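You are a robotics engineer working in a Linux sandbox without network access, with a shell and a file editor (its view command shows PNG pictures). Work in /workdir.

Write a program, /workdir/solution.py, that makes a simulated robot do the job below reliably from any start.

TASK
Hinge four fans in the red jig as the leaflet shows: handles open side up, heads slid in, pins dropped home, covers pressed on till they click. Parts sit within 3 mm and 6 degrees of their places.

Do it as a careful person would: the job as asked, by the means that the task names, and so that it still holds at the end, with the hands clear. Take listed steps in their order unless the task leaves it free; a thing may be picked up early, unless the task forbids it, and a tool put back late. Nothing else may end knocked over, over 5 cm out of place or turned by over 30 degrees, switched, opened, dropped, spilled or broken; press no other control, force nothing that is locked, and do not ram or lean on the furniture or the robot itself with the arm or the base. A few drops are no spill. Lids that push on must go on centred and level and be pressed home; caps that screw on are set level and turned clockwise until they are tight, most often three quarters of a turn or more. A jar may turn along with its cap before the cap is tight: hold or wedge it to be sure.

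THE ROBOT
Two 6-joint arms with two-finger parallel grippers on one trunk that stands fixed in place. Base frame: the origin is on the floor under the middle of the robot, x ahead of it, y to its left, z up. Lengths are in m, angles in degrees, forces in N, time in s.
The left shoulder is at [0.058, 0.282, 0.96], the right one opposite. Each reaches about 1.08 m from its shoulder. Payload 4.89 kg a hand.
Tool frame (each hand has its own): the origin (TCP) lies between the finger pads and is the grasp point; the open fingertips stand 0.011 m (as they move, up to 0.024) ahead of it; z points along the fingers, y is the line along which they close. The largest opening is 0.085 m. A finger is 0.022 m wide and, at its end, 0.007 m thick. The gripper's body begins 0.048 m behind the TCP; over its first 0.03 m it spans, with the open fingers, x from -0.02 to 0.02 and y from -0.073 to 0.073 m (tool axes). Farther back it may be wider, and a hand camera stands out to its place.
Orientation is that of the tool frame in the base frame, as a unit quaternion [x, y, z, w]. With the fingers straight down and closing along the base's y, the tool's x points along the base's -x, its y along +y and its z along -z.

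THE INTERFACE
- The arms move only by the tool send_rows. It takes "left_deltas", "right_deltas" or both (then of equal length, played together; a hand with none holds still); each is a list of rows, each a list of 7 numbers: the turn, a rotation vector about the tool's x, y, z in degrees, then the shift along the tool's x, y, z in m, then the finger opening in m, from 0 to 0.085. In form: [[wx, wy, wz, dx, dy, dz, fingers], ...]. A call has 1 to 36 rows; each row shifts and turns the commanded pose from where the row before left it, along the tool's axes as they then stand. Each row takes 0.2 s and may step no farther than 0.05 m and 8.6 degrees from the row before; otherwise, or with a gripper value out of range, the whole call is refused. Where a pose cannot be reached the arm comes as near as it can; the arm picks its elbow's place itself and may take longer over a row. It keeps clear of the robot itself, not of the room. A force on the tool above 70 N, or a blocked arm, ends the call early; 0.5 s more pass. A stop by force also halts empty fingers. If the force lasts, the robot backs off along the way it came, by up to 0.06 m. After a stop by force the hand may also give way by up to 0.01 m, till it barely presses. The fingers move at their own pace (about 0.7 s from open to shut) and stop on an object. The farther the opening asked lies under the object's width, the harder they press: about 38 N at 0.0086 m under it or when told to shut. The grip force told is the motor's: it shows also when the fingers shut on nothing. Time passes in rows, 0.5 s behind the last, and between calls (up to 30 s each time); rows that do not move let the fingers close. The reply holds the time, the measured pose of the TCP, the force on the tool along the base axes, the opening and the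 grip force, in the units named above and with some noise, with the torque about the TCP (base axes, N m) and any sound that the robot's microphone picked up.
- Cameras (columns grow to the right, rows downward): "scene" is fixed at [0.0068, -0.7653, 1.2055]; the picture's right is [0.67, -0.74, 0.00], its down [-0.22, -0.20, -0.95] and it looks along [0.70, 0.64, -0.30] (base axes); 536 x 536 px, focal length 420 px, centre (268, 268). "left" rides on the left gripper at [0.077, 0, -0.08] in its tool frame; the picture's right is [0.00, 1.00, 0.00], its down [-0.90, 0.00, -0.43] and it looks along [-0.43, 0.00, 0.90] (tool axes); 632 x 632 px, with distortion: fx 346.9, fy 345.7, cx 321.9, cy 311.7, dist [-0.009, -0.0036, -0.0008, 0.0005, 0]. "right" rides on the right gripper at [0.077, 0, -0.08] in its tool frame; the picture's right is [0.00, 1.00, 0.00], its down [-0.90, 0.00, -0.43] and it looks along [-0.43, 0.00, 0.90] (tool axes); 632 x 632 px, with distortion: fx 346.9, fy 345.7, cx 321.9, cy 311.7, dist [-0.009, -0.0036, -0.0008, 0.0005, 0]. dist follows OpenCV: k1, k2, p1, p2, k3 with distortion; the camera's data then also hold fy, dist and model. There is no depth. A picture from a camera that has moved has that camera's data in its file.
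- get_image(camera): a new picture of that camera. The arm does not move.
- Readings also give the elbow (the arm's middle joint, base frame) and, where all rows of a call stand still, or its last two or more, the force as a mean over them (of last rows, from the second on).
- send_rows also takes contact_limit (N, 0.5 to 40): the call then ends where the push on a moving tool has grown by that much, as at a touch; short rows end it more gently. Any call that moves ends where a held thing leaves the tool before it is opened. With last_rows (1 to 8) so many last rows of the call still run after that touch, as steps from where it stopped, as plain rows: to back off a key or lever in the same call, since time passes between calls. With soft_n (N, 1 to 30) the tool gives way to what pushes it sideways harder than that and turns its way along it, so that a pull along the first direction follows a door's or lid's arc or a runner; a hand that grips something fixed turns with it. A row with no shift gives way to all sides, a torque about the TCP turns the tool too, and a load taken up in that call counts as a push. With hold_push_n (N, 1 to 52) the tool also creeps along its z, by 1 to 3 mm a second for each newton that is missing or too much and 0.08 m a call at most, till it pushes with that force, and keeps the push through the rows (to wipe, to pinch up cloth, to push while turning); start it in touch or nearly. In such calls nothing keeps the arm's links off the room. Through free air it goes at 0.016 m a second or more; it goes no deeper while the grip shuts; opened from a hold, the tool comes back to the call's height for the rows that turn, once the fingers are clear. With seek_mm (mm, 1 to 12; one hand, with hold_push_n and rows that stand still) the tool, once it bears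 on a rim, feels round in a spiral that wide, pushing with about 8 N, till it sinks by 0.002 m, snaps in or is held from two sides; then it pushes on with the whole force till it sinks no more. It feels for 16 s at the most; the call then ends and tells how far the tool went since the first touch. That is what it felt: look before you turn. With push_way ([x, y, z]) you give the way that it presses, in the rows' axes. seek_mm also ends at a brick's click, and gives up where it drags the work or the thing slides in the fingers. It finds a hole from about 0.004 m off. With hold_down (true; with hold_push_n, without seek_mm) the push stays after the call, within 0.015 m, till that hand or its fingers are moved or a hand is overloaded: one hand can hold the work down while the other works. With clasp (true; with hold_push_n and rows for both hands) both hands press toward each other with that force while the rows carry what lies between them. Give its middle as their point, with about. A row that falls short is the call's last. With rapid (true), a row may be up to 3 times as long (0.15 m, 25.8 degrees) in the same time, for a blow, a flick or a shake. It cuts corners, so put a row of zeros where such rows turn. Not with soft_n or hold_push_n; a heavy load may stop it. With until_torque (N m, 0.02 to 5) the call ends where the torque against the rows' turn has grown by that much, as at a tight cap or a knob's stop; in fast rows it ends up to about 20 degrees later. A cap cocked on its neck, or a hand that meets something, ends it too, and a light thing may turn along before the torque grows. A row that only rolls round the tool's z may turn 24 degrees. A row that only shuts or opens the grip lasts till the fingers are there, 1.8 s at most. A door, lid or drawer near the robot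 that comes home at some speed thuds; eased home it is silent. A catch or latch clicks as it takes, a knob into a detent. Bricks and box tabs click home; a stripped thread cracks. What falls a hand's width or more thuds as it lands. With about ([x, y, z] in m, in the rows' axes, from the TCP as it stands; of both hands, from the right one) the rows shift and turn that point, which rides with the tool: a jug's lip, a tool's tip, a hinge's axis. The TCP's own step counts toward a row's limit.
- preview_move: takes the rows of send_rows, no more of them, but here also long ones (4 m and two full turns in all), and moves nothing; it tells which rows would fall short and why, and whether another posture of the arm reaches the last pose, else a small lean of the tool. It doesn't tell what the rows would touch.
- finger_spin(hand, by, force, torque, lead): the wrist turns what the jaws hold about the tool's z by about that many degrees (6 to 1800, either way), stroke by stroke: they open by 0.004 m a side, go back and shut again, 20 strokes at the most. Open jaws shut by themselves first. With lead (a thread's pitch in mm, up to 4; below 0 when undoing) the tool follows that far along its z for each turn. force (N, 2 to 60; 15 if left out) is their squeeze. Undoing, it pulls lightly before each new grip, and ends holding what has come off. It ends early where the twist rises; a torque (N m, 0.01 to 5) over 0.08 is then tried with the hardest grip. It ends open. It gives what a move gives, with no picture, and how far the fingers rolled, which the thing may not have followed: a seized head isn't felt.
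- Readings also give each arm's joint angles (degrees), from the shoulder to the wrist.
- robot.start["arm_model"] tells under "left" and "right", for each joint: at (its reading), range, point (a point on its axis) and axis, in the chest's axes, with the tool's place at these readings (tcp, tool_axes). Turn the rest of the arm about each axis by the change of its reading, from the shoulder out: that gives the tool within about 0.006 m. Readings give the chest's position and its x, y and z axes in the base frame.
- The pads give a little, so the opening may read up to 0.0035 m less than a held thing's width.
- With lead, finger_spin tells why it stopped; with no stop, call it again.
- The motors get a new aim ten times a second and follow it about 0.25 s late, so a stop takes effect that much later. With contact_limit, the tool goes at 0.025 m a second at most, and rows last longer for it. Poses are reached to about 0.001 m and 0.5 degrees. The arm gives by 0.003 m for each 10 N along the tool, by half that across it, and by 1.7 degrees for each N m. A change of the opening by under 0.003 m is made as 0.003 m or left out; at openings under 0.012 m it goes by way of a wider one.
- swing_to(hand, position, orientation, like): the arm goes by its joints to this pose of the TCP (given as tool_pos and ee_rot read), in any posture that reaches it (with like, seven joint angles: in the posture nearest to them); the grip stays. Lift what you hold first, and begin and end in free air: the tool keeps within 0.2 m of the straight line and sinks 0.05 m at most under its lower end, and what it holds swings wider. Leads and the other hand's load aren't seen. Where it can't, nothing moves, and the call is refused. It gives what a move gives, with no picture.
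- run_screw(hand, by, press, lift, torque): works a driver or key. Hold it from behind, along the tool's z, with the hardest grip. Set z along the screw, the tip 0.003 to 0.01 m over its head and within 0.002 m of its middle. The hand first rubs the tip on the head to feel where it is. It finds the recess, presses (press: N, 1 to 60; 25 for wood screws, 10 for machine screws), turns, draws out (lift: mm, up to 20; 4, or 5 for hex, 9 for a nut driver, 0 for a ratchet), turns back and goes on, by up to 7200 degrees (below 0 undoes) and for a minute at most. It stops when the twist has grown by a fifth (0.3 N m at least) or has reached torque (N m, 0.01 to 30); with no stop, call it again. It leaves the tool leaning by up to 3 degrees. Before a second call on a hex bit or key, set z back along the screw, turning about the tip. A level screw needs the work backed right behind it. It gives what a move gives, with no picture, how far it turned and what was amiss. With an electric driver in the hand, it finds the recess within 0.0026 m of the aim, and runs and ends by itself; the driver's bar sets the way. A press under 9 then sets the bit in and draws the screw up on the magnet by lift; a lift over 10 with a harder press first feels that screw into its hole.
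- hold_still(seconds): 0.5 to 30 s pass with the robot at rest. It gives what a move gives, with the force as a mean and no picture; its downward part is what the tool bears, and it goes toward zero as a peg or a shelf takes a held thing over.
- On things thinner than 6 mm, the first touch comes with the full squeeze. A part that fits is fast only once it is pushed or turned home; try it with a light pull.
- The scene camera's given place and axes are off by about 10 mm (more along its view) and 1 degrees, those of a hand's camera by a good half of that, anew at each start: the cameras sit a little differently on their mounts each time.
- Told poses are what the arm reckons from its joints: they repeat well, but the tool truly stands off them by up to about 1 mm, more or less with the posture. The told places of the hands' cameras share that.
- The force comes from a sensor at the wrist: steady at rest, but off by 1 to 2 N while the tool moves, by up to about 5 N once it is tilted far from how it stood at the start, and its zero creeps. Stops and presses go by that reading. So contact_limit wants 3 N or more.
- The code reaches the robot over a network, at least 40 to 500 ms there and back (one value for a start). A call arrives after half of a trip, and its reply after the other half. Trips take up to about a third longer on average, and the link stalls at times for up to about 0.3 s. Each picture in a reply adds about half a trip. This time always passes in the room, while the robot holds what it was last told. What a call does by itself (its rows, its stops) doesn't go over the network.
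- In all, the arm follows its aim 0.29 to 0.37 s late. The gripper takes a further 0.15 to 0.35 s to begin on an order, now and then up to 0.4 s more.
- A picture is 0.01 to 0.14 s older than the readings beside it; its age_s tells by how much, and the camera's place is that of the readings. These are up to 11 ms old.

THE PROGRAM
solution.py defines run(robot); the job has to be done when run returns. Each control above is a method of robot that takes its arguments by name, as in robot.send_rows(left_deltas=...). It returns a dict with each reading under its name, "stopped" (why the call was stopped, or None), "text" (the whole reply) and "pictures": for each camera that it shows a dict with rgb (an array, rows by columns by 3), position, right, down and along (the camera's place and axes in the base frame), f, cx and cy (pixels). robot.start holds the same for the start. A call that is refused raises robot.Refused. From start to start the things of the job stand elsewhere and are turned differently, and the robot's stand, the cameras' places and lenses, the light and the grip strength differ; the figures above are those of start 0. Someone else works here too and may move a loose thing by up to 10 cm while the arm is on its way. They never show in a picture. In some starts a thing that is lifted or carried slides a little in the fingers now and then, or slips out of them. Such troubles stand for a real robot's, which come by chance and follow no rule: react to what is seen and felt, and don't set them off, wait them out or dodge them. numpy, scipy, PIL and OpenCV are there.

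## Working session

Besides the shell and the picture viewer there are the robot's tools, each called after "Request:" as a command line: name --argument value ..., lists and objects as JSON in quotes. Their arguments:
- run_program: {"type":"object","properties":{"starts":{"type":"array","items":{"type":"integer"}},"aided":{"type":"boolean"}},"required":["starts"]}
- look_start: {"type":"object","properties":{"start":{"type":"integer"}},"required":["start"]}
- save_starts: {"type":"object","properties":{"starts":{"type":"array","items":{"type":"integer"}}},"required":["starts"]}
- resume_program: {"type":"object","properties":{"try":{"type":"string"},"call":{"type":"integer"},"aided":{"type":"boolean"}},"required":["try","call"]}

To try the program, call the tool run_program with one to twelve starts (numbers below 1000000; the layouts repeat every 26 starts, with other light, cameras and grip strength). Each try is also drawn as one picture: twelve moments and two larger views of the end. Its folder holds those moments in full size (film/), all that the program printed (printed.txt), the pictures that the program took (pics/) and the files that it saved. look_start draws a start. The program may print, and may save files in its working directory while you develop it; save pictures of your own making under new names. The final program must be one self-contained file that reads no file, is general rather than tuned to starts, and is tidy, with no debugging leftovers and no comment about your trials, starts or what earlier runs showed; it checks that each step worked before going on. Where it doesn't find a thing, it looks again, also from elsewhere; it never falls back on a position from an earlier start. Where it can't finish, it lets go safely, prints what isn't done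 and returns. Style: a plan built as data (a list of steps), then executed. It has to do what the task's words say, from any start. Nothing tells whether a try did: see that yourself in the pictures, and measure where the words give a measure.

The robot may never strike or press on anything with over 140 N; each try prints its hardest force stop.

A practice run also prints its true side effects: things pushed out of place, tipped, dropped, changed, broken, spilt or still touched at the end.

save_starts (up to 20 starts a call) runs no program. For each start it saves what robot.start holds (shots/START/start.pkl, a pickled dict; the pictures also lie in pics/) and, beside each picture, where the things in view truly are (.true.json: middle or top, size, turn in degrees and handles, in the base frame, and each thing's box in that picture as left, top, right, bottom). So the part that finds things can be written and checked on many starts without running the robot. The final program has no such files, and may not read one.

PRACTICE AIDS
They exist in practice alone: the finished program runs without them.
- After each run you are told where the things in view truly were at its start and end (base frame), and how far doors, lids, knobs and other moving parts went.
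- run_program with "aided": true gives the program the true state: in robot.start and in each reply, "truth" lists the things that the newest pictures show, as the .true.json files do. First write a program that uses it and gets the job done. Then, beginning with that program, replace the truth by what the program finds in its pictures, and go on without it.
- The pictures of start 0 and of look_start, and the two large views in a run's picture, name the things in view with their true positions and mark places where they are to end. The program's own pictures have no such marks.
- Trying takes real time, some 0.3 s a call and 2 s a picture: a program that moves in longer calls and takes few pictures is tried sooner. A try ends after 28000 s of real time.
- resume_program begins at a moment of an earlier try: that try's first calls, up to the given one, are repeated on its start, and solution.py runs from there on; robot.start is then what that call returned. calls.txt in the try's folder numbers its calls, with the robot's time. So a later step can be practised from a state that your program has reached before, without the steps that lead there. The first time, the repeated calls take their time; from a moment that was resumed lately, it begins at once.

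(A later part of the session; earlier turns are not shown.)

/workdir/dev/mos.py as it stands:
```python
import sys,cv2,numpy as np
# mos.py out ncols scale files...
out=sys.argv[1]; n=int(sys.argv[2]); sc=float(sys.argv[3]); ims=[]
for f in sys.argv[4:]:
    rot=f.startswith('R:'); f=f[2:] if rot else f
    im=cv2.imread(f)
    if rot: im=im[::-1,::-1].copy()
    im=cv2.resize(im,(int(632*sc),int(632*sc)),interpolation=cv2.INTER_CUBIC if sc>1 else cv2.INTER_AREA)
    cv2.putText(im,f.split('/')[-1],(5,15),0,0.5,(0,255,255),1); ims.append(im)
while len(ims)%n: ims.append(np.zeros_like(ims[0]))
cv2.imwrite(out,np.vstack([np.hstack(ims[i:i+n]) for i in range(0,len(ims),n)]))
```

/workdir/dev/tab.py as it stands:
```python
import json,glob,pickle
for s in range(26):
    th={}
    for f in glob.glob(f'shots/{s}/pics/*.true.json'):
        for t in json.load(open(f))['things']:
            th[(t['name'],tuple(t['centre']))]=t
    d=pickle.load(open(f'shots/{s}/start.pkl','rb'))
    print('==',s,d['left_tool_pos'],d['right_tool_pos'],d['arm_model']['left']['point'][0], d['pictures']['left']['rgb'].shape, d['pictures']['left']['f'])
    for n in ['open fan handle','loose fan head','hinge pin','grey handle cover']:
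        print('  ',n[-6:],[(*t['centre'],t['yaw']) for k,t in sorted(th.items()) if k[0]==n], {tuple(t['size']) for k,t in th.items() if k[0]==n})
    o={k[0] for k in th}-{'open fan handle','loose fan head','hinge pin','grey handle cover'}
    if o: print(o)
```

```bash
cd /workdir; python3 dev/tab.py | cut -c1-260; python3 dev/fitparts.py handle "[0.7989,-1.5953,4.1159,0.2918,0.0486,0.3681]"; cp dev/o.png dev/o_h.png; python3 dev/fitparts.py cover "[0.7989,-1.5953,4.1159,0.2918,0.0486,0.3681]"; cp dev/o.png dev/o_c.png; ls start0/pics runs/007_start0 runs/005_start0 runs/004_start0
```

```text
== 0 [0.5437, 0.2807, 1.0804] [0.5463, -0.1264, 1.0917] [0.06, 0.42, 0.0] (632, 632, 3) 346.9
   handle [(0.908, 0.061, 0.779, 168.0), (0.914, 0.118, 0.779, 0.0), (0.918, 0.305, 0.779, 175.0), (1.023, 0.201, 0.779, 62.0)] {(0.113, 0.021, 0.039)}
   n head [(0.778, -0.502, 0.792, -2.0), (0.781, -0.412, 0.792, -2.0), (0.902, -0.508, 0.792, -2.0), (0.906, -0.418, 0.792, -2.0)] {(0.078, 0.055, 0.056)}
   ge pin [(0.685, -0.184, 0.78, -80.0), (0.691, -0.224, 0.78, -80.0), (0.698, -0.263, 0.78, -80.0), (0.705, -0.303, 0.78, -80.0)] {(0.007, 0.007, 0.032)}
    cover [(0.735, 0.229, 0.774, 1.0), (0.736, 0.178, 0.774, 2.0), (0.738, 0.127, 0.774, 2.0), (0.739, 0.076, 0.774, 2.0)] {(0.113, 0.021, 0.006)}
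== 1 [0.53, 0.3354, 1.0627] [0.5909, -0.2218, 1.1065] [0.06, 0.42, 0.0] (632, 632, 3) 346.9
   handle [(0.877, 0.112, 0.779, 29.0), (0.911, 0.05, 0.779, 0.0), (0.926, 0.266, 0.779, -121.0), (1.063, 0.175, 0.779, -111.0)] {(0.113, 0.021, 0.039)}
   n head [(0.819, -0.448, 0.792, 12.0), (0.838, -0.536, 0.792, 12.0), (0.941, -0.422, 0.792, 12.0), (0.96, -0.51, 0.792, 12.0)] {(0.078, 0.055, 0.056)}
   ge pin [(0.668, -0.296, 0.78, -100.0), (0.675, -0.257, 0.78, -100.0), (0.682, -0.217, 0.78, -100.0), (0.689, -0.178, 0.78, -100.0)] {(0.007, 0.007, 0.032)}
    cover [(0.731, 0.171, 0.774, 1.0), (0.731, 0.222, 0.774, 0.0), (0.732, 0.12, 0.774, 1.0), (0.733, 0.069, 0.774, 1.0)] {(0.113, 0.021, 0.006)}
== 2 [0.5683, 0.3294, 1.0809] [0.591, -0.1779, 1.0097] [0.06, 0.42, 0.0] (632, 632, 3) 346.9
   handle [(0.817, 0.009, 0.779, -179.0), (0.834, 0.192, 0.779, 82.0), (0.907, 0.085, 0.779, 22.0), (1.037, 0.175, 0.779, -83.0)] {(0.113, 0.021, 0.039)}
   n head [(0.797, -0.489, 0.792, 4.0), (0.804, -0.579, 0.792, 4.0), (0.922, -0.48, 0.792, 4.0), (0.929, -0.569, 0.792, 4.0)] {(0.078, 0.055, 0.056)}
   ge pin [(0.707, -0.307, 0.78, -91.0), (0.708, -0.267, 0.78, -91.0), (0.709, -0.227, 0.78, -91.0), (0.71, -0.187, 0.78, -91.0)] {(0.007, 0.007, 0.032)}
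    cover [(0.732, 0.208, 0.774, 4.0), (0.737, 0.157, 0.774, 5.0), (0.741, 0.106, 0.774, 5.0), (0.746, 0.056, 0.774, 5.0)] {(0.113, 0.021, 0.006)}
== 3 [0.5412, 0.2585, 1.0132] [0.5033, -0.2464, 1.112] [0.06, 0.42, 0.0] (632, 632, 3) 346.9
   handle [(0.882, 0.026, 0.779, 106.0), (0.915, 0.116, 0.779, 6.0), (0.935, 0.196, 0.779, -148.0), (1.021, 0.049, 0.779, 15.0)] {(0.113, 0.021, 0.039)}
   n head [(0.758, -0.553, 0.792, 3.0), (0.762, -0.643, 0.792, 3.0), (0.882, -0.548, 0.792, 3.0), (0.886, -0.638, 0.792, 3.0)] {(0.078, 0.055, 0.056)}
   ge pin [(0.676, -0.283, 0.78, -85.0), (0.679, -0.323, 0.78, -85.0), (0.682, -0.363, 0.78, -85.0), (0.685, -0.403, 0.78, -85.0)] {(0.007, 0.007, 0.032)}
    cover [(0.729, 0.102, 0.774, 6.0), (0.735, 0.051, 0.774, 7.0), (0.741, 0.001, 0.774, 7.0), (0.747, -0.05, 0.774, 7.0)] {(0.113, 0.021, 0.006)}
== 4 [0.5319, 0.3233, 1.0788] [0.5331, -0.1721, 1.0875] [0.06, 0.42, 0.0] (632, 632, 3) 346.9
   handle [(0.889, 0.163, 0.779, -1.0), (0.894, 0.12, 0.779, 4.0), (0.907, 0.204, 0.779, 4.0), (0.953, 0.317, 0.779, 124.0)] {(0.113, 0.021, 0.039)}
   n head [(0.76, -0.451, 0.792, -10.0), (0.776, -0.362, 0.792, -10.0), (0.883, -0.473, 0.792, -10.0), (0.899, -0.385, 0.792, -10.0)] {(0.078, 0.055, 0.056)}
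   ge pin [(0.678, -0.276, 0.78, -98.0), (0.683, -0.236, 0.78, -98.0), (0.688, -0.196, 0.78, -98.0), (0.693, -0.157, 0.78, -98.0)] {(0.007, 0.007, 0.032)}
    cover [(0.711, 0.276, 0.774, 10.0), (0.721, 0.226, 0.774, 11.0), (0.73, 0.176, 0.774, 11.0), (0.74, 0.126, 0.774, 11.0)] {(0.113, 0.021, 0.006)}
== 5 [0.6343, 0.4403, 1.0116] [0.5478, -0.1174, 1.087] [0.06, 0.42, 0.0] (632, 632, 3) 346.9
   handle [(0.879, 0.249, 0.779, -33.0), (0.889, 0.073, 0.779, 7.0), (0.889, 0.134, 0.779, -3.0), (1.032, 0.227, 0.779, 112.0)] {(0.113, 0.021, 0.039)}
   n head [(0.726, -0.44, 0.792, 6.0), (0.735, -0.53, 0.792, 6.0), (0.85, -0.427, 0.792, 6.0), (0.86, -0.516, 0.792, 6.0)] {(0.078, 0.055, 0.056)}
   ge pin [(0.665, -0.122, 0.78, -87.0), (0.667, -0.162, 0.78, -87.0), (0.669, -0.202, 0.78, -87.0), (0.671, -0.242, 0.78, -87.0)] {(0.007, 0.007, 0.032)}
    cover [(0.748, 0.256, 0.774, 1.0), (0.75, 0.205, 0.774, 3.0), (0.752, 0.154, 0.774, 3.0), (0.754, 0.103, 0.774, 2.0)] {(0.113, 0.021, 0.006)}
== 6 [0.5619, 0.2727, 1.0273] [0.6016, -0.2406, 1.037] [0.06, 0.42, 0.0] (632, 632, 3) 346.9
   handle [(0.673, 0.191, 0.779, -154.0), (0.842, -0.011, 0.779, -144.0), (0.863, 0.208, 0.779, 70.0), (0.869, 0.078, 0.779, 16.0)] {(0.113, 0.021, 0.039)}
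   n head [(0.792, -0.524, 0.792, 1.0), (0.793, -0.614, 0.792, 1.0), (0.917, -0.522, 0.792, 1.0), (0.918, -0.612, 0.792, 1.0)] {(0.078, 0.055, 0.056)}
   ge pin [(0.643, -0.315, 0.78, -94.0), (0.646, -0.275, 0.78, -94.0), (0.649, -0.235, 0.78, -94.0), (0.652, -0.195, 0.78, -94.0)] {(0.007, 0.007, 0.032)}
    cover [(0.667, 0.108, 0.774, 8.0), (0.675, 0.058, 0.774, 9.0), (0.683, 0.007, 0.774, 9.0), (0.691, -0.043, 0.774, 9.0)] {(0.113, 0.021, 0.006)}
== 7 [0.6413, 0.3693, 1.0642] [0.5367, -0.162, 1.0135] [0.06, 0.42, 0.0] (632, 632, 3) 346.9
   handle [(0.81, 0.286, 0.779, -94.0), (0.831, 0.053, 0.779, -17.0), (0.897, 0.184, 0.779, 4.0), (0.903, 0.117, 0.779, -1.0)] {(0.113, 0.021, 0.039)}
   n head [(0.746, -0.516, 0.792, -6.0), (0.756, -0.426, 0.792, -6.0), (0.87, -0.529, 0.792, -6.0), (0.88, -0.44, 0.792, -6.0)] {(0.078, 0.055, 0.056)}
   ge pin [(0.642, -0.263, 0.78, -96.0), (0.647, -0.223, 0.78, -96.0), (0.651, -0.184, 0.78, -96.0), (0.656, -0.144, 0.78, -96.0)] {(0.007, 0.007, 0.032)}
    cover [(0.686, 0.11, 0.774, -2.0), (0.687, 0.161, 0.774, -2.0), (0.689, 0.212, 0.774, -2.0), (0.691, 0.263, 0.774, -3.0)] {(0.113, 0.021, 0.006)}
== 8 [0.5803, 0.3533, 1.0639] [0.6569, -0.1616, 1.0409] [0.06, 0.42, 0.0] (632, 632, 3) 346.9
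   handle [(0.811, 0.121, 0.779, -16.0), (0.841, 0.201, 0.779, 11.0), (0.862, 0.277, 0.779, -25.0), (0.976, 0.23, 0.779, 57.0)] {(0.113, 0.021, 0.039)}
   n head [(0.712, -0.399, 0.792, 1.0), (0.713, -0.489, 0.792, 1.0), (0.837, -0.397, 0.792, 1.0), (0.838, -0.487, 0.792, 1.0)] {(0.078, 0.055, 0.056)}
   ge pin [(0.635, -0.214, 0.78, -98.0), (0.641, -0.174, 0.78, -98.0), (0.646, -0.134, 0.78, -98.0), (0.652, -0.095, 0.78, -98.0)] {(0.007, 0.007, 0.032)}
    cover [(0.664, 0.263, 0.774, 1.0), (0.667, 0.212, 0.774, 3.0), (0.669, 0.161, 0.774, 3.0), (0.671, 0.11, 0.774, 2.0)] {(0.113, 0.021, 0.006)}
== 9 [0.524, 0.2, 1.0834] [0.5971, -0.1995, 1.0229] [0.06, 0.42, 0.0] (632, 632, 3) 346.9
   handle [(0.86, 0.011, 0.779, 5.0), (0.888, -0.051, 0.779, 4.0), (0.893, 0.078, 0.779, -170.0), (0.947, 0.19, 0.779, -58.0)] {(0.113, 0.021, 0.039)}
   n head [(0.744, -0.607, 0.792, -3.0), (0.749, -0.517, 0.792, -3.0), (0.869, -0.614, 0.792, -3.0), (0.874, -0.524, 0.792, -3.0)] {(0.078, 0.055, 0.056)}
   ge pin [(0.69, -0.226, 0.78, -90.0), (0.691, -0.346, 0.78, -90.0), (0.691, -0.306, 0.78, -90.0), (0.691, -0.266, 0.78, -90.0)] {(0.007, 0.007, 0.032)}
    cover [(0.711, -0.024, 0.774, -4.0), (0.715, 0.027, 0.774, -4.0), (0.718, 0.078, 0.774, -4.0), (0.722, 0.129, 0.774, -5.0)] {(0.113, 0.021, 0.006)}
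== 10 [0.5444, 0.2875, 1.0943] [0.5443, -0.1345, 1.047] [0.06, 0.42, 0.0] (632, 632, 3) 346.9
   handle [(0.873, 0.058, 0.779, -10.0), (0.877, 0.271, 0.779, 152.0), (0.919, 0.107, 0.779, 2.0), (1.0, 0.179, 0.779, 35.0)] {(0.113, 0.021, 0.039)}
   n head [(0.811, -0.439, 0.792, 7.0), (0.822, -0.529, 0.792, 7.0), (0.935, -0.424, 0.792, 7.0), (0.946, -0.514, 0.792, 7.0)] {(0.078, 0.055, 0.056)}
   ge pin [(0.683, -0.139, 0.78, -82.0), (0.688, -0.178, 0.78, -82.0), (0.693, -0.218, 0.78, -82.0), (0.699, -0.258, 0.78, -82.0)] {(0.007, 0.007, 0.032)}
    cover [(0.727, 0.212, 0.774, 0.0), (0.728, 0.161, 0.774, 2.0), (0.729, 0.11, 0.774, 2.0), (0.73, 0.059, 0.774, 1.0)] {(0.113, 0.021, 0.006)}
== 11 [0.6349, 0.3815, 1.0471] [0.6194, -0.158, 1.0721] [0.06, 0.42, 0.0] (632, 632, 3) 346.9
   handle [(0.859, 0.315, 0.779, 126.0), (0.906, 0.105, 0.779, 1.0), (0.967, 0.192, 0.779, 19.0), (1.025, 0.329, 0.779, -141.0)] {(0.113, 0.021, 0.039)}
   n head [(0.718, -0.452, 0.792, -12.0), (0.737, -0.364, 0.792, -12.0), (0.84, -0.478, 0.792, -12.0), (0.859, -0.39, 0.792, -12.0)] {(0.078, 0.055, 0.056)}
   ge pin [(0.703, -0.188, 0.78, -91.0), (0.704, -0.148, 0.78, -91.0), (0.704, -0.108, 0.78, -91.0), (0.705, -0.068, 0.78, -91.0)] {(0.007, 0.007, 0.032)}
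    cover [(0.73, 0.255, 0.774, 1.0), (0.732, 0.204, 0.774, 3.0), (0.734, 0.153, 0.774, 3.0), (0.736, 0.102, 0.774, 2.0)] {(0.113, 0.021, 0.006)}
== 12 [0.5977, 0.3551, 1.1075] [0.5543, -0.0799, 1.0937] [0.06, 0.42, 0.0] (632, 632, 3) 346.9
   handle [(0.652, 0.302, 0.779, -127.0), (0.788, 0.093, 0.779, 2.0), (0.858, 0.276, 0.779, -4.0), (0.909, 0.194, 0.779, -39.0)] {(0.113, 0.021, 0.039)}
   n head [(0.614, -0.511, 0.792, 0.0), (0.614, -0.421, 0.792, 0.0), (0.739, -0.511, 0.792, 0.0), (0.739, -0.421, 0.792, 0.0)] {(0.078, 0.055, 0.056)}
   ge pin [(0.568, -0.258, 0.78, -101.0), (0.575, -0.218, 0.78, -101.0), (0.582, -0.179, 0.78, -101.0), (0.59, -0.14, 0.78, -101.0)] {(0.007, 0.007, 0.032)}
    cover [(0.635, 0.059, 0.774, 0.0), (0.635, 0.11, 0.774, 0.0), (0.635, 0.161, 0.774, 0.0), (0.635, 0.212, 0.774, -1.0)] {(0.113, 0.021, 0.006)}
== 13 [0.5253, 0.426, 1.0567] [0.5536, -0.0867, 1.0229] [0.06, 0.42, 0.0] (632, 632, 3) 346.9
   handle [(0.872, 0.35, 0.779, 167.0), (0.883, 0.221, 0.779, -22.0), (0.906, 0.106, 0.779, -3.0), (1.021, 0.233, 0.779, -66.0)] {(0.113, 0.021, 0.039)}
   n head [(0.822, -0.401, 0.792, 7.0), (0.833, -0.49, 0.792, 7.0), (0.946, -0.385, 0.792, 7.0), (0.957, -0.474, 0.792, 7.0)] {(0.078, 0.055, 0.056)}
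   ge pin [(0.683, -0.069, 0.78, -88.0), (0.685, -0.109, 0.78, -88.0), (0.686, -0.149, 0.78, -88.0), (0.688, -0.189, 0.78, -88.0)] {(0.007, 0.007, 0.032)}
    cover [(0.735, 0.254, 0.774, 4.0), (0.74, 0.204, 0.774, 6.0), (0.745, 0.153, 0.774, 6.0), (0.749, 0.102, 0.774, 5.0)] {(0.113, 0.021, 0.006)}
== 14 [0.624, 0.4286, 1.0984] [0.5523, -0.0953, 1.073] [0.06, 0.42, 0.0] (632, 632, 3) 346.9
   handle [(0.754, 0.353, 0.779, -29.0), (0.898, 0.117, 0.779, -1.0), (0.963, 0.192, 0.779, 179.0), (1.052, 0.299, 0.779, -122.0)] {(0.113, 0.021, 0.039)}
   n head [(0.797, -0.464, 0.792, -5.0), (0.804, -0.374, 0.792, -5.0), (0.921, -0.475, 0.792, -5.0), (0.929, -0.385, 0.792, -5.0)] {(0.078, 0.055, 0.056)}
   ge pin [(0.683, -0.188, 0.78, -91.0), (0.684, -0.148, 0.78, -91.0), (0.684, -0.108, 0.78, -91.0), (0.685, -0.068, 0.78, -91.0)] {(0.007, 0.007, 0.032)}
    cover [(0.752, 0.273, 0.774, 0.0), (0.753, 0.222, 0.774, 1.0), (0.754, 0.171, 0.774, 2.0), (0.755, 0.12, 0.774, 1.0)] {(0.113, 0.021, 0.006)}
== 15 [0.6936, 0.3971, 1.0388] [0.6881, -0.296, 1.0533] [0.06, 0.42, 0.0] (632, 632, 3) 346.9
   handle [(0.789, 0.201, 0.779, 94.0), (0.817, 0.002, 0.779, 171.0), (0.828, 0.084, 0.779, -4.0), (0.935, 0.092, 0.779, -77.0)] {(0.113, 0.021, 0.039)}
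   n head [(0.768, -0.639, 0.792, -3.0), (0.772, -0.549, 0.792, -3.0), (0.893, -0.645, 0.792, -3.0), (0.897, -0.555, 0.792, -3.0)] {(0.078, 0.055, 0.056)}
   ge pin [(0.652, -0.401, 0.78, -93.0), (0.653, -0.361, 0.78, -93.0), (0.655, -0.321, 0.78, -93.0), (0.657, -0.281, 0.78, -93.0)] {(0.007, 0.007, 0.032)}
    cover [(0.674, -0.036, 0.774, -10.0), (0.682, 0.014, 0.774, -9.0), (0.69, 0.064, 0.774, -9.0), (0.699, 0.114, 0.774, -10.0)] {(0.113, 0.021, 0.006)}
== 16 [0.5012, 0.2509, 1.0227] [0.545, -0.1275, 1.1038] [0.06, 0.42, 0.0] (632, 632, 3) 346.9
   handle [(0.642, 0.253, 0.779, 152.0), (0.783, 0.087, 0.779, 7.0), (0.797, 0.015, 0.779, -2.0), (0.936, 0.137, 0.779, -58.0)] {(0.113, 0.021, 0.039)}
   n head [(0.628, -0.488, 0.792, 4.0), (0.635, -0.578, 0.792, 4.0), (0.753, -0.478, 0.792, 4.0), (0.76, -0.568, 0.792, 4.0)] {(0.078, 0.055, 0.056)}
   ge pin [(0.573, -0.187, 0.78, -87.0), (0.575, -0.227, 0.78, -87.0), (0.577, -0.267, 0.78, -87.0), (0.58, -0.307, 0.78, -87.0)] {(0.007, 0.007, 0.032)}
    cover [(0.614, 0.172, 0.774, 5.0), (0.619, 0.122, 0.774, 6.0), (0.624, 0.071, 0.774, 6.0), (0.629, 0.02, 0.774, 6.0)] {(0.113, 0.021, 0.006)}
== 17 [0.5322, 0.4576, 1.0446] [0.5951, -0.0947, 1.0063] [0.06, 0.42, 0.0] (632, 632, 3) 346.9
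   handle [(0.764, 0.34, 0.779, -166.0), (0.85, 0.105, 0.779, 169.0), (0.887, 0.19, 0.779, -27.0), (0.967, 0.349, 0.779, -17.0)] {(0.113, 0.021, 0.039)}
   n head [(0.765, -0.387, 0.792, 9.0), (0.779, -0.476, 0.792, 9.0), (0.889, -0.368, 0.792, 9.0), (0.903, -0.456, 0.792, 9.0)] {(0.078, 0.055, 0.056)}
   ge pin [(0.638, -0.012, 0.78, -81.0), (0.644, -0.051, 0.78, -81.0), (0.65, -0.091, 0.78, -81.0), (0.656, -0.13, 0.78, -81.0)] {(0.007, 0.007, 0.032)}
    cover [(0.692, 0.111, 0.774, -4.0), (0.696, 0.161, 0.774, -4.0), (0.699, 0.212, 0.774, -4.0), (0.703, 0.263, 0.774, -5.0)] {(0.113, 0.021, 0.006)}
== 18 [0.5454, 0.2587, 1.0212] [0.5392, -0.1533, 1.0263] [0.06, 0.42, 0.0] (632, 632, 3) 346.9
   handle [(0.73, 0.151, 0.779, 59.0), (0.77, 0.043, 0.779, -180.0), (0.898, 0.171, 0.779, -3.0), (0.909, 0.252, 0.779, 152.0)] {(0.113, 0.021, 0.039)}
   n head [(0.613, -0.588, 0.792, -3.0), (0.617, -0.498, 0.792, -3.0), (0.738, -0.594, 0.792, -3.0), (0.742, -0.504, 0.792, -3.0)] {(0.078, 0.055, 0.056)}
   ge pin [(0.574, -0.182, 0.78, -80.0), (0.581, -0.221, 0.78, -80.0), (0.587, -0.261, 0.78, -80.0), (0.594, -0.3, 0.78, -80.0)] {(0.007, 0.007, 0.032)}
    cover [(0.616, 0.011, 0.774, -2.0), (0.617, 0.062, 0.774, -1.0), (0.618, 0.113, 0.774, -1.0), (0.62, 0.164, 0.774, -3.0)] {(0.113, 0.021, 0.006)}
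== 19 [0.5865, 0.3322, 1.0485] [0.5411, -0.1469, 1.0433] [0.06, 0.42, 0.0] (632, 632, 3) 346.9
   handle [(0.851, 0.139, 0.779, 0.0), (0.878, 0.224, 0.779, -7.0), (0.991, 0.313, 0.779, -175.0), (0.993, 0.161, 0.779, -8.0)] {(0.113, 0.021, 0.039)}
   n head [(0.801, -0.378, 0.792, 6.0), (0.81, -0.468, 0.792, 6.0), (0.925, -0.366, 0.792, 6.0), (0.934, -0.455, 0.792, 6.0)] {(0.078, 0.055, 0.056)}
   ge pin [(0.668, -0.16, 0.78, -99.0), (0.674, -0.121, 0.78, -99.0), (0.679, -0.081, 0.78, -99.0), (0.685, -0.042, 0.78, -99.0)] {(0.007, 0.007, 0.032)}
    cover [(0.711, 0.129, 0.774, -1.0), (0.712, 0.18, 0.774, -1.0), (0.714, 0.231, 0.774, -1.0), (0.715, 0.282, 0.774, -2.0)] {(0.113, 0.021, 0.006)}
== 20 [0.5732, 0.3312, 1.0201] [0.6598, -0.2497, 1.067] [0.06, 0.42, 0.0] (632, 632, 3) 346.9
   handle [(0.853, 0.18, 0.779, 82.0), (0.895, 0.041, 0.779, -5.0), (0.916, 0.236, 0.779, 90.0), (0.993, 0.128, 0.779, -21.0)] {(0.113, 0.021, 0.039)}
   n head [(0.708, -0.471, 0.792, 3.0), (0.712, -0.561, 0.792, 3.0), (0.832, -0.465, 0.792, 3.0), (0.837, -0.555, 0.792, 3.0)] {(0.078, 0.055, 0.056)}
   ge pin [(0.696, -0.243, 0.78, -90.0), (0.696, -0.203, 0.78, -90.0), (0.696, -0.163, 0.78, -90.0), (0.696, -0.123, 0.78, -90.0)] {(0.007, 0.007, 0.032)}
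    cover [(0.744, 0.033, 0.774, -7.0), (0.75, 0.083, 0.774, -6.0), (0.757, 0.134, 0.774, -7.0), (0.763, 0.185, 0.774, -8.0)] {(0.113, 0.021, 0.006)}
== 21 [0.5725, 0.337, 1.0558] [0.5407, -0.1476, 1.0709] [0.06, 0.42, 0.0] (632, 632, 3) 346.9
   handle [(0.799, 0.209, 0.779, 117.0), (0.861, 0.028, 0.779, -43.0), (0.905, 0.109, 0.779, 6.0), (0.956, 0.194, 0.779, -156.0)] {(0.113, 0.021, 0.039)}
   n head [(0.724, -0.58, 0.792, -6.0), (0.733, -0.49, 0.792, -6.0), (0.848, -0.593, 0.792, -6.0), (0.858, -0.503, 0.792, -6.0)] {(0.078, 0.055, 0.056)}
   ge pin [(0.629, -0.245, 0.78, -79.0), (0.636, -0.285, 0.78, -79.0), (0.644, -0.324, 0.78, -79.0), (0.652, -0.363, 0.78, -79.0)] {(0.007, 0.007, 0.032)}
    cover [(0.674, 0.185, 0.774, 5.0), (0.68, 0.134, 0.774, 7.0), (0.685, 0.084, 0.774, 7.0), (0.691, 0.033, 0.774, 6.0)] {(0.113, 0.021, 0.006)}
== 22 [0.629, 0.406, 1.0602] [0.5971, -0.1182, 1.0256] [0.06, 0.42, 0.0] (632, 632, 3) 346.9
   handle [(0.747, 0.362, 0.779, 103.0), (0.901, 0.175, 0.779, -4.0), (0.924, 0.106, 0.779, -6.0), (0.977, 0.277, 0.779, -92.0)] {(0.113, 0.021, 0.039)}
   n head [(0.776, -0.486, 0.792, 0.0), (0.776, -0.396, 0.792, 0.0), (0.901, -0.486, 0.792, 0.0), (0.901, -0.396, 0.792, 0.0)] {(0.078, 0.055, 0.056)}
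   ge pin [(0.685, -0.123, 0.78, -91.0), (0.685, -0.083, 0.78, -91.0), (0.685, -0.043, 0.78, -91.0), (0.686, -0.003, 0.78, -91.0)] {(0.007, 0.007, 0.032)}
    cover [(0.735, 0.109, 0.774, 0.0), (0.735, 0.16, 0.774, 0.0), (0.735, 0.211, 0.774, 0.0), (0.735, 0.262, 0.774, -1.0)] {(0.113, 0.021, 0.006)}
== 23 [0.5478, 0.3241, 1.0581] [0.5328, -0.1748, 1.0906] [0.06, 0.42, 0.0] (632, 632, 3) 346.9
   handle [(0.784, 0.196, 0.779, -102.0), (0.865, 0.013, 0.779, -21.0), (0.904, 0.113, 0.779, 4.0), (0.994, 0.243, 0.779, -73.0)] {(0.113, 0.021, 0.039)}
   n head [(0.688, -0.578, 0.792, -7.0), (0.699, -0.488, 0.792, -7.0), (0.812, -0.593, 0.792, -7.0), (0.823, -0.504, 0.792, -7.0)] {(0.078, 0.055, 0.056)}
   ge pin [(0.632, -0.072, 0.78, -80.0), (0.64, -0.111, 0.78, -80.0), (0.647, -0.151, 0.78, -80.0), (0.654, -0.19, 0.78, -80.0)] {(0.007, 0.007, 0.032)}
    cover [(0.669, 0.192, 0.774, 1.0), (0.67, 0.141, 0.774, 2.0), (0.672, 0.09, 0.774, 2.0), (0.673, 0.039, 0.774, 2.0)] {(0.113, 0.021, 0.006)}
== 24 [0.5035, 0.2469, 1.0691] [0.6442, -0.2701, 1.0539] [0.06, 0.42, 0.0] (632, 632, 3) 346.9
   handle [(0.826, 0.043, 0.779, -1.0), (0.847, -0.003, 0.779, 0.0), (0.917, 0.107, 0.779, 1.0), (0.949, 0.147, 0.779, -177.0)] {(0.113, 0.021, 0.039)}
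   n head [(0.772, -0.489, 0.792, 4.0), (0.779, -0.579, 0.792, 4.0), (0.897, -0.48, 0.792, 4.0), (0.903, -0.57, 0.792, 4.0)] {(0.078, 0.055, 0.056)}
   ge pin [(0.649, -0.299, 0.78, -94.0), (0.652, -0.26, 0.78, -94.0), (0.654, -0.22, 0.78, -94.0), (0.657, -0.18, 0.78, -94.0)] {(0.007, 0.007, 0.032)}
    cover [(0.671, 0.016, 0.774, -1.0), (0.672, 0.067, 0.774, -1.0), (0.673, 0.118, 0.774, -1.0), (0.674, 0.169, 0.774, -2.0)] {(0.113, 0.021, 0.006)}
== 25 [0.4835, 0.2834, 1.084] [0.5941, -0.0978, 1.0795] [0.06, 0.42, 0.0] (632, 632, 3) 346.9
   handle [(0.825, 0.336, 0.779, 56.0), (0.838, 0.21, 0.779, 2.0), (0.839, 0.164, 0.779, 2.0), (0.937, 0.298, 0.779, -68.0)] {(0.113, 0.021, 0.039)}
   n head [(0.695, -0.452, 0.792, -8.0), (0.707, -0.363, 0.792, -8.0), (0.818, -0.47, 0.792, -8.0), (0.831, -0.381, 0.792, -8.0)] {(0.078, 0.055, 0.056)}
   ge pin [(0.643, -0.075, 0.78, -88.0), (0.645, -0.115, 0.78, -88.0), (0.646, -0.155, 0.78, -88.0), (0.648, -0.195, 0.78, -88.0)] {(0.007, 0.007, 0.032)}
    cover [(0.684, 0.135, 0.774, -9.0), (0.692, 0.185, 0.774, -9.0), (0.7, 0.236, 0.774, -9.0), (0.708, 0.286, 0.774, -10.0)] {(0.113, 0.021, 0.006)}
n 868 median 0.102
{'L': 56.35, 'r': 10.48, 'H': 39.32, 'zb': 0.61, 'hx': 45.99, 'hr': 3.9, 'c0': -50.89, 'c1': 15.03, 'cw': 4.34, 'f0': 11.09, 'f1': 28.78, 'pr': 2.17, 'fx': 37.6}
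pose [0.9188 0.3062 0.76  ] [  0.       0.     175.7432] mount [ 0.7989 -1.5953  4.1159  0.2918  0.0486  0.3681] per view rms [0.0689 0.0649 0.0501 0.0043 0.0112 0.0092]
{0: (264, 0.1), 1: (88, 0.11), 2: (86, 0.07), 3: (120, 0.1), 4: (168, 0.12), 5: (24, 0.1), 6: (24, 0.08), 7: (25, 0.1), 8: (23, 0.09), 9: (36, 0.1), 10: (10, 0.07)}
n 327 median 0.1
{'L': 55.83, 'r': 10.15, 'H': 16.9, 'zb': 14.55}
pose [0.7372 0.1788 0.76  ] [ 0.     -0.      2.3278] mount [ 0.7989 -1.5953  4.1159  0.2918  0.0486  0.3681] per view rms [0.0412 0.0928 0.029  0.0076 0.0058 0.0083]
{0: (254, 0.1), 2: (73, 0.09)}
runs/004_start0:
calls.txt
film
film.png
log.pkl
pics
printed.txt
solution.py
v_a.png
v_cov1.png
v_cov2.png
v_cov3.png
v_han0.png
v_han1.png
v_han2.png
v_han3.png
v_han4.png
v_head1.png
v_head2.png
v_head3.png
v_jig1.png
v_jig2.png
v_jig3.png
v_leaf1.png
v_leaf2.png
v_leaf3.png
v_leaf4.png
v_leaf5.png
v_pin1.png

runs/005_start0:
calls.txt
film
film.png
log.pkl
pics
printed.txt
solution.py
v_g00.png
v_g10.png
v_g20.png
v_g40.png
v_g60.png
v_h0.png
v_h1.png
v_h2.png
v_h3.png
v_h4.png
v_h5.png
v_j0.png
v_j1.png
v_j2.png
v_j3.png
v_j4.png
v_j5.png
v_j6.png
v_j7.png
v_j8.png
v_j9.png
v_k0.png
v_k1.png
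v_k2.png
v_k3.png
v_k4.png
v_k5.png
v_k6.png
v_k7.png
v_k8.png
v_p0.png
v_p1.png
v_p2.png
v_x0.png
v_x00.png
v_x0r.png
v_x21.png
v_x55.png
v_y00.png
v_y21.png
v_y35.png
v_y55.png
v_y85.png

runs/007_start0:
calls.txt
film
film.png
log.pkl
out.txt
pics
printed.txt
solution.py
v_c0.png
v_c1.png
v_c10.png
v_c2.png
v_c3.png
v_c4.png
v_c5.png
v_c6.png
v_c7.png
v_c8.png
v_c9.png
v_h0.png
v_h1.png
v_h2.png
v_h3.png
v_h4.png
v_h5.png
v_h6.png
v_h7.png
v_h8.png
v_j0.png
v_j1.png
v_j2.png
v_j3.png
v_j4.png
v_j5.png
v_p0.png
v_p1.png
v_p2.png
v_p3.png
v_p4.png
v_p5.png
v_p6.png
v_u0.png
v_u1.png
v_u2.png

start0/pics:
000_left.json
000_left.png
000_right.json
000_right.png
000_scene.json
000_scene.png
```

Request:
look_start --start 0

```text
t: 0.0
left_tool_pos: [0.5437, 0.2807, 1.0804]
left_ee_rot: [-0.001, 1.0, -0.001, 0.002]
left_ft_force: [0.0, 0.0, 0.0]
left_ft_torque: [0.0, 0.0, 0.0]
left_grip_width: 0.0852
left_grip_force: 0.0
left_joint angles: [0.6, -0.4, 0.0, 99.6, 99.4, 89.9, 0.7]
left_elbow: [0.0569, 0.4129, 1.385]
right_tool_pos: [0.5463, -0.1264, 1.0917]
right_ee_rot: [0.001, 1.0, 0.001, 0.001]
right_ft_force: [0.0, 0.0, 0.0]
right_ft_torque: [0.0, 0.0, 0.0]
right_grip_width: 0.0852
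right_grip_force: 0.0
right_joint angles: [17.5, 8.4, 0.0, 88.4, 97.0, 90.0, 17.6]
right_elbow: [0.117, -0.3952, 1.38]
chest position: [0.0001, 0.0001, 0.9601]
chest axes: [[1.0, -0.0002, 0.0], [0.0002, 1.0, 0.0], [0.0, 0.0, 1.0]]
pictures: runs/008_start0/pics/000_scene.png, runs/008_start0/pics/000_right.png, runs/008_start0/pics/000_left.png
```

View /workdir/runs/008_start0/pics/000_scene.png

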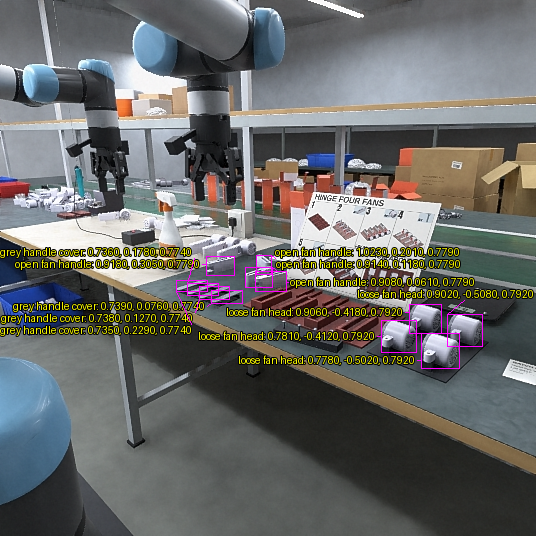

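```bash
cd /workdir; python3 dev/mos.py dev/o.png 3 1 R:runs/004_start0/v_leaf1.png R:runs/004_start0/v_leaf3.png R:runs/004_start0/v_jig1.png R:runs/004_start0/v_han0.png R:runs/004_start0/v_head1.png R:runs/007_start0/v_h3.png
```

```text
(no output)
```

View /workdir/dev/o.png

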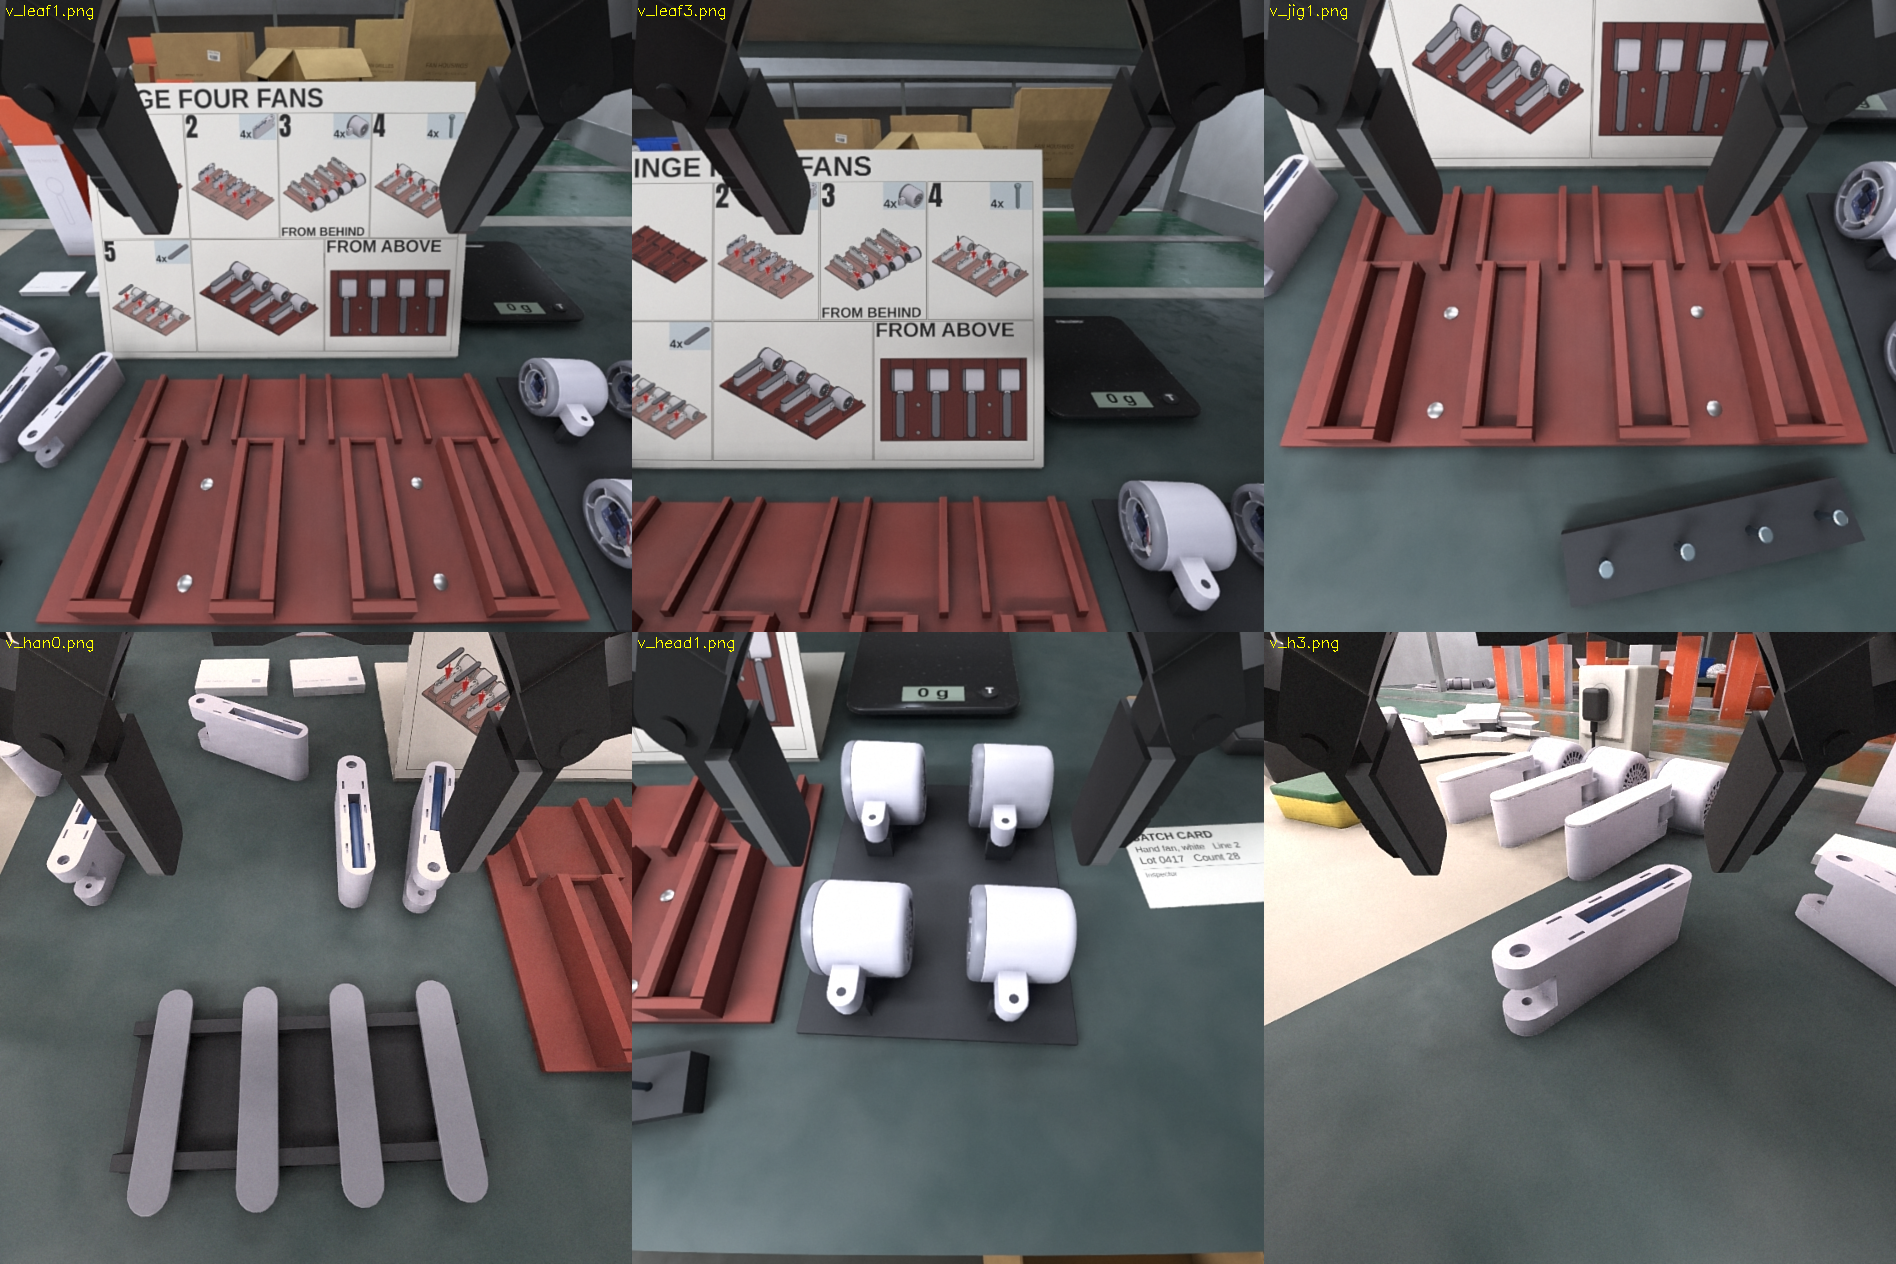

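```bash
cd /workdir; cat > dev/t.py <<'E'
import cv2,numpy as np,pickle
ims=[]
for s in range(26):
    d=pickle.load(open(f'shots/{s}/start.pkl','rb'))
    im=d['pictures']['scene']['rgb'][150:330,60:360,::-1]
    im=cv2.resize(im,None,fx=1.3,fy=1.3,interpolation=cv2.INTER_CUBIC); cv2.putText(im,str(s),(5,15),0,0.6,(0,255,255),2); ims.append(im)
while len(ims)%5: ims.append(ims[0]*0)
cv2.imwrite('dev/o.png',np.vstack([np.hstack(ims[i:i+5]) for i in range(0,len(ims),5)]))
d=pickle.load(open('shots/0/start.pkl','rb')); print(d.keys()); print(d['text'][:1500])
E
python3 dev/t.py
```

```text
dict_keys(['stopped', 'text', 't', 'left_tool_pos', 'left_ee_rot', 'left_ft_force', 'left_ft_torque', 'left_grip_width', 'left_grip_force', 'left_joint angles', 'left_elbow', 'right_tool_pos', 'right_ee_rot', 'right_ft_force', 'right_ft_torque', 'right_grip_width', 'right_grip_force', 'right_joint angles', 'right_elbow', 'chest position', 'chest axes', 'pictures', 'arm_model'])
t: 0.0
left_tool_pos: [0.5437, 0.2807, 1.0804]
left_ee_rot: [-0.001, 1.0, -0.001, 0.002]
left_ft_force: [0.0, 0.0, 0.0]
left_ft_torque: [0.0, 0.0, 0.0]
left_grip_width: 0.0852
left_grip_force: 0.0
left_joint angles: [0.6, -0.4, 0.0, 99.6, 99.4, 89.9, 0.7]
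left_elbow: [0.0569, 0.4129, 1.385]
right_tool_pos: [0.5463, -0.1264, 1.0917]
right_ee_rot: [0.001, 1.0, 0.001, 0.001]
right_ft_force: [0.0, 0.0, 0.0]
right_ft_torque: [0.0, 0.0, 0.0]
right_grip_width: 0.0852
right_grip_force: 0.0
right_joint angles: [17.5, 8.4, 0.0, 88.4, 97.0, 90.0, 17.6]
right_elbow: [0.117, -0.3952, 1.38]
chest position: [0.0001, 0.0001, 0.9601]
chest axes: [[1.0, -0.0002, 0.0], [0.0002, 1.0, 0.0], [0.0, 0.0, 1.0]]
```

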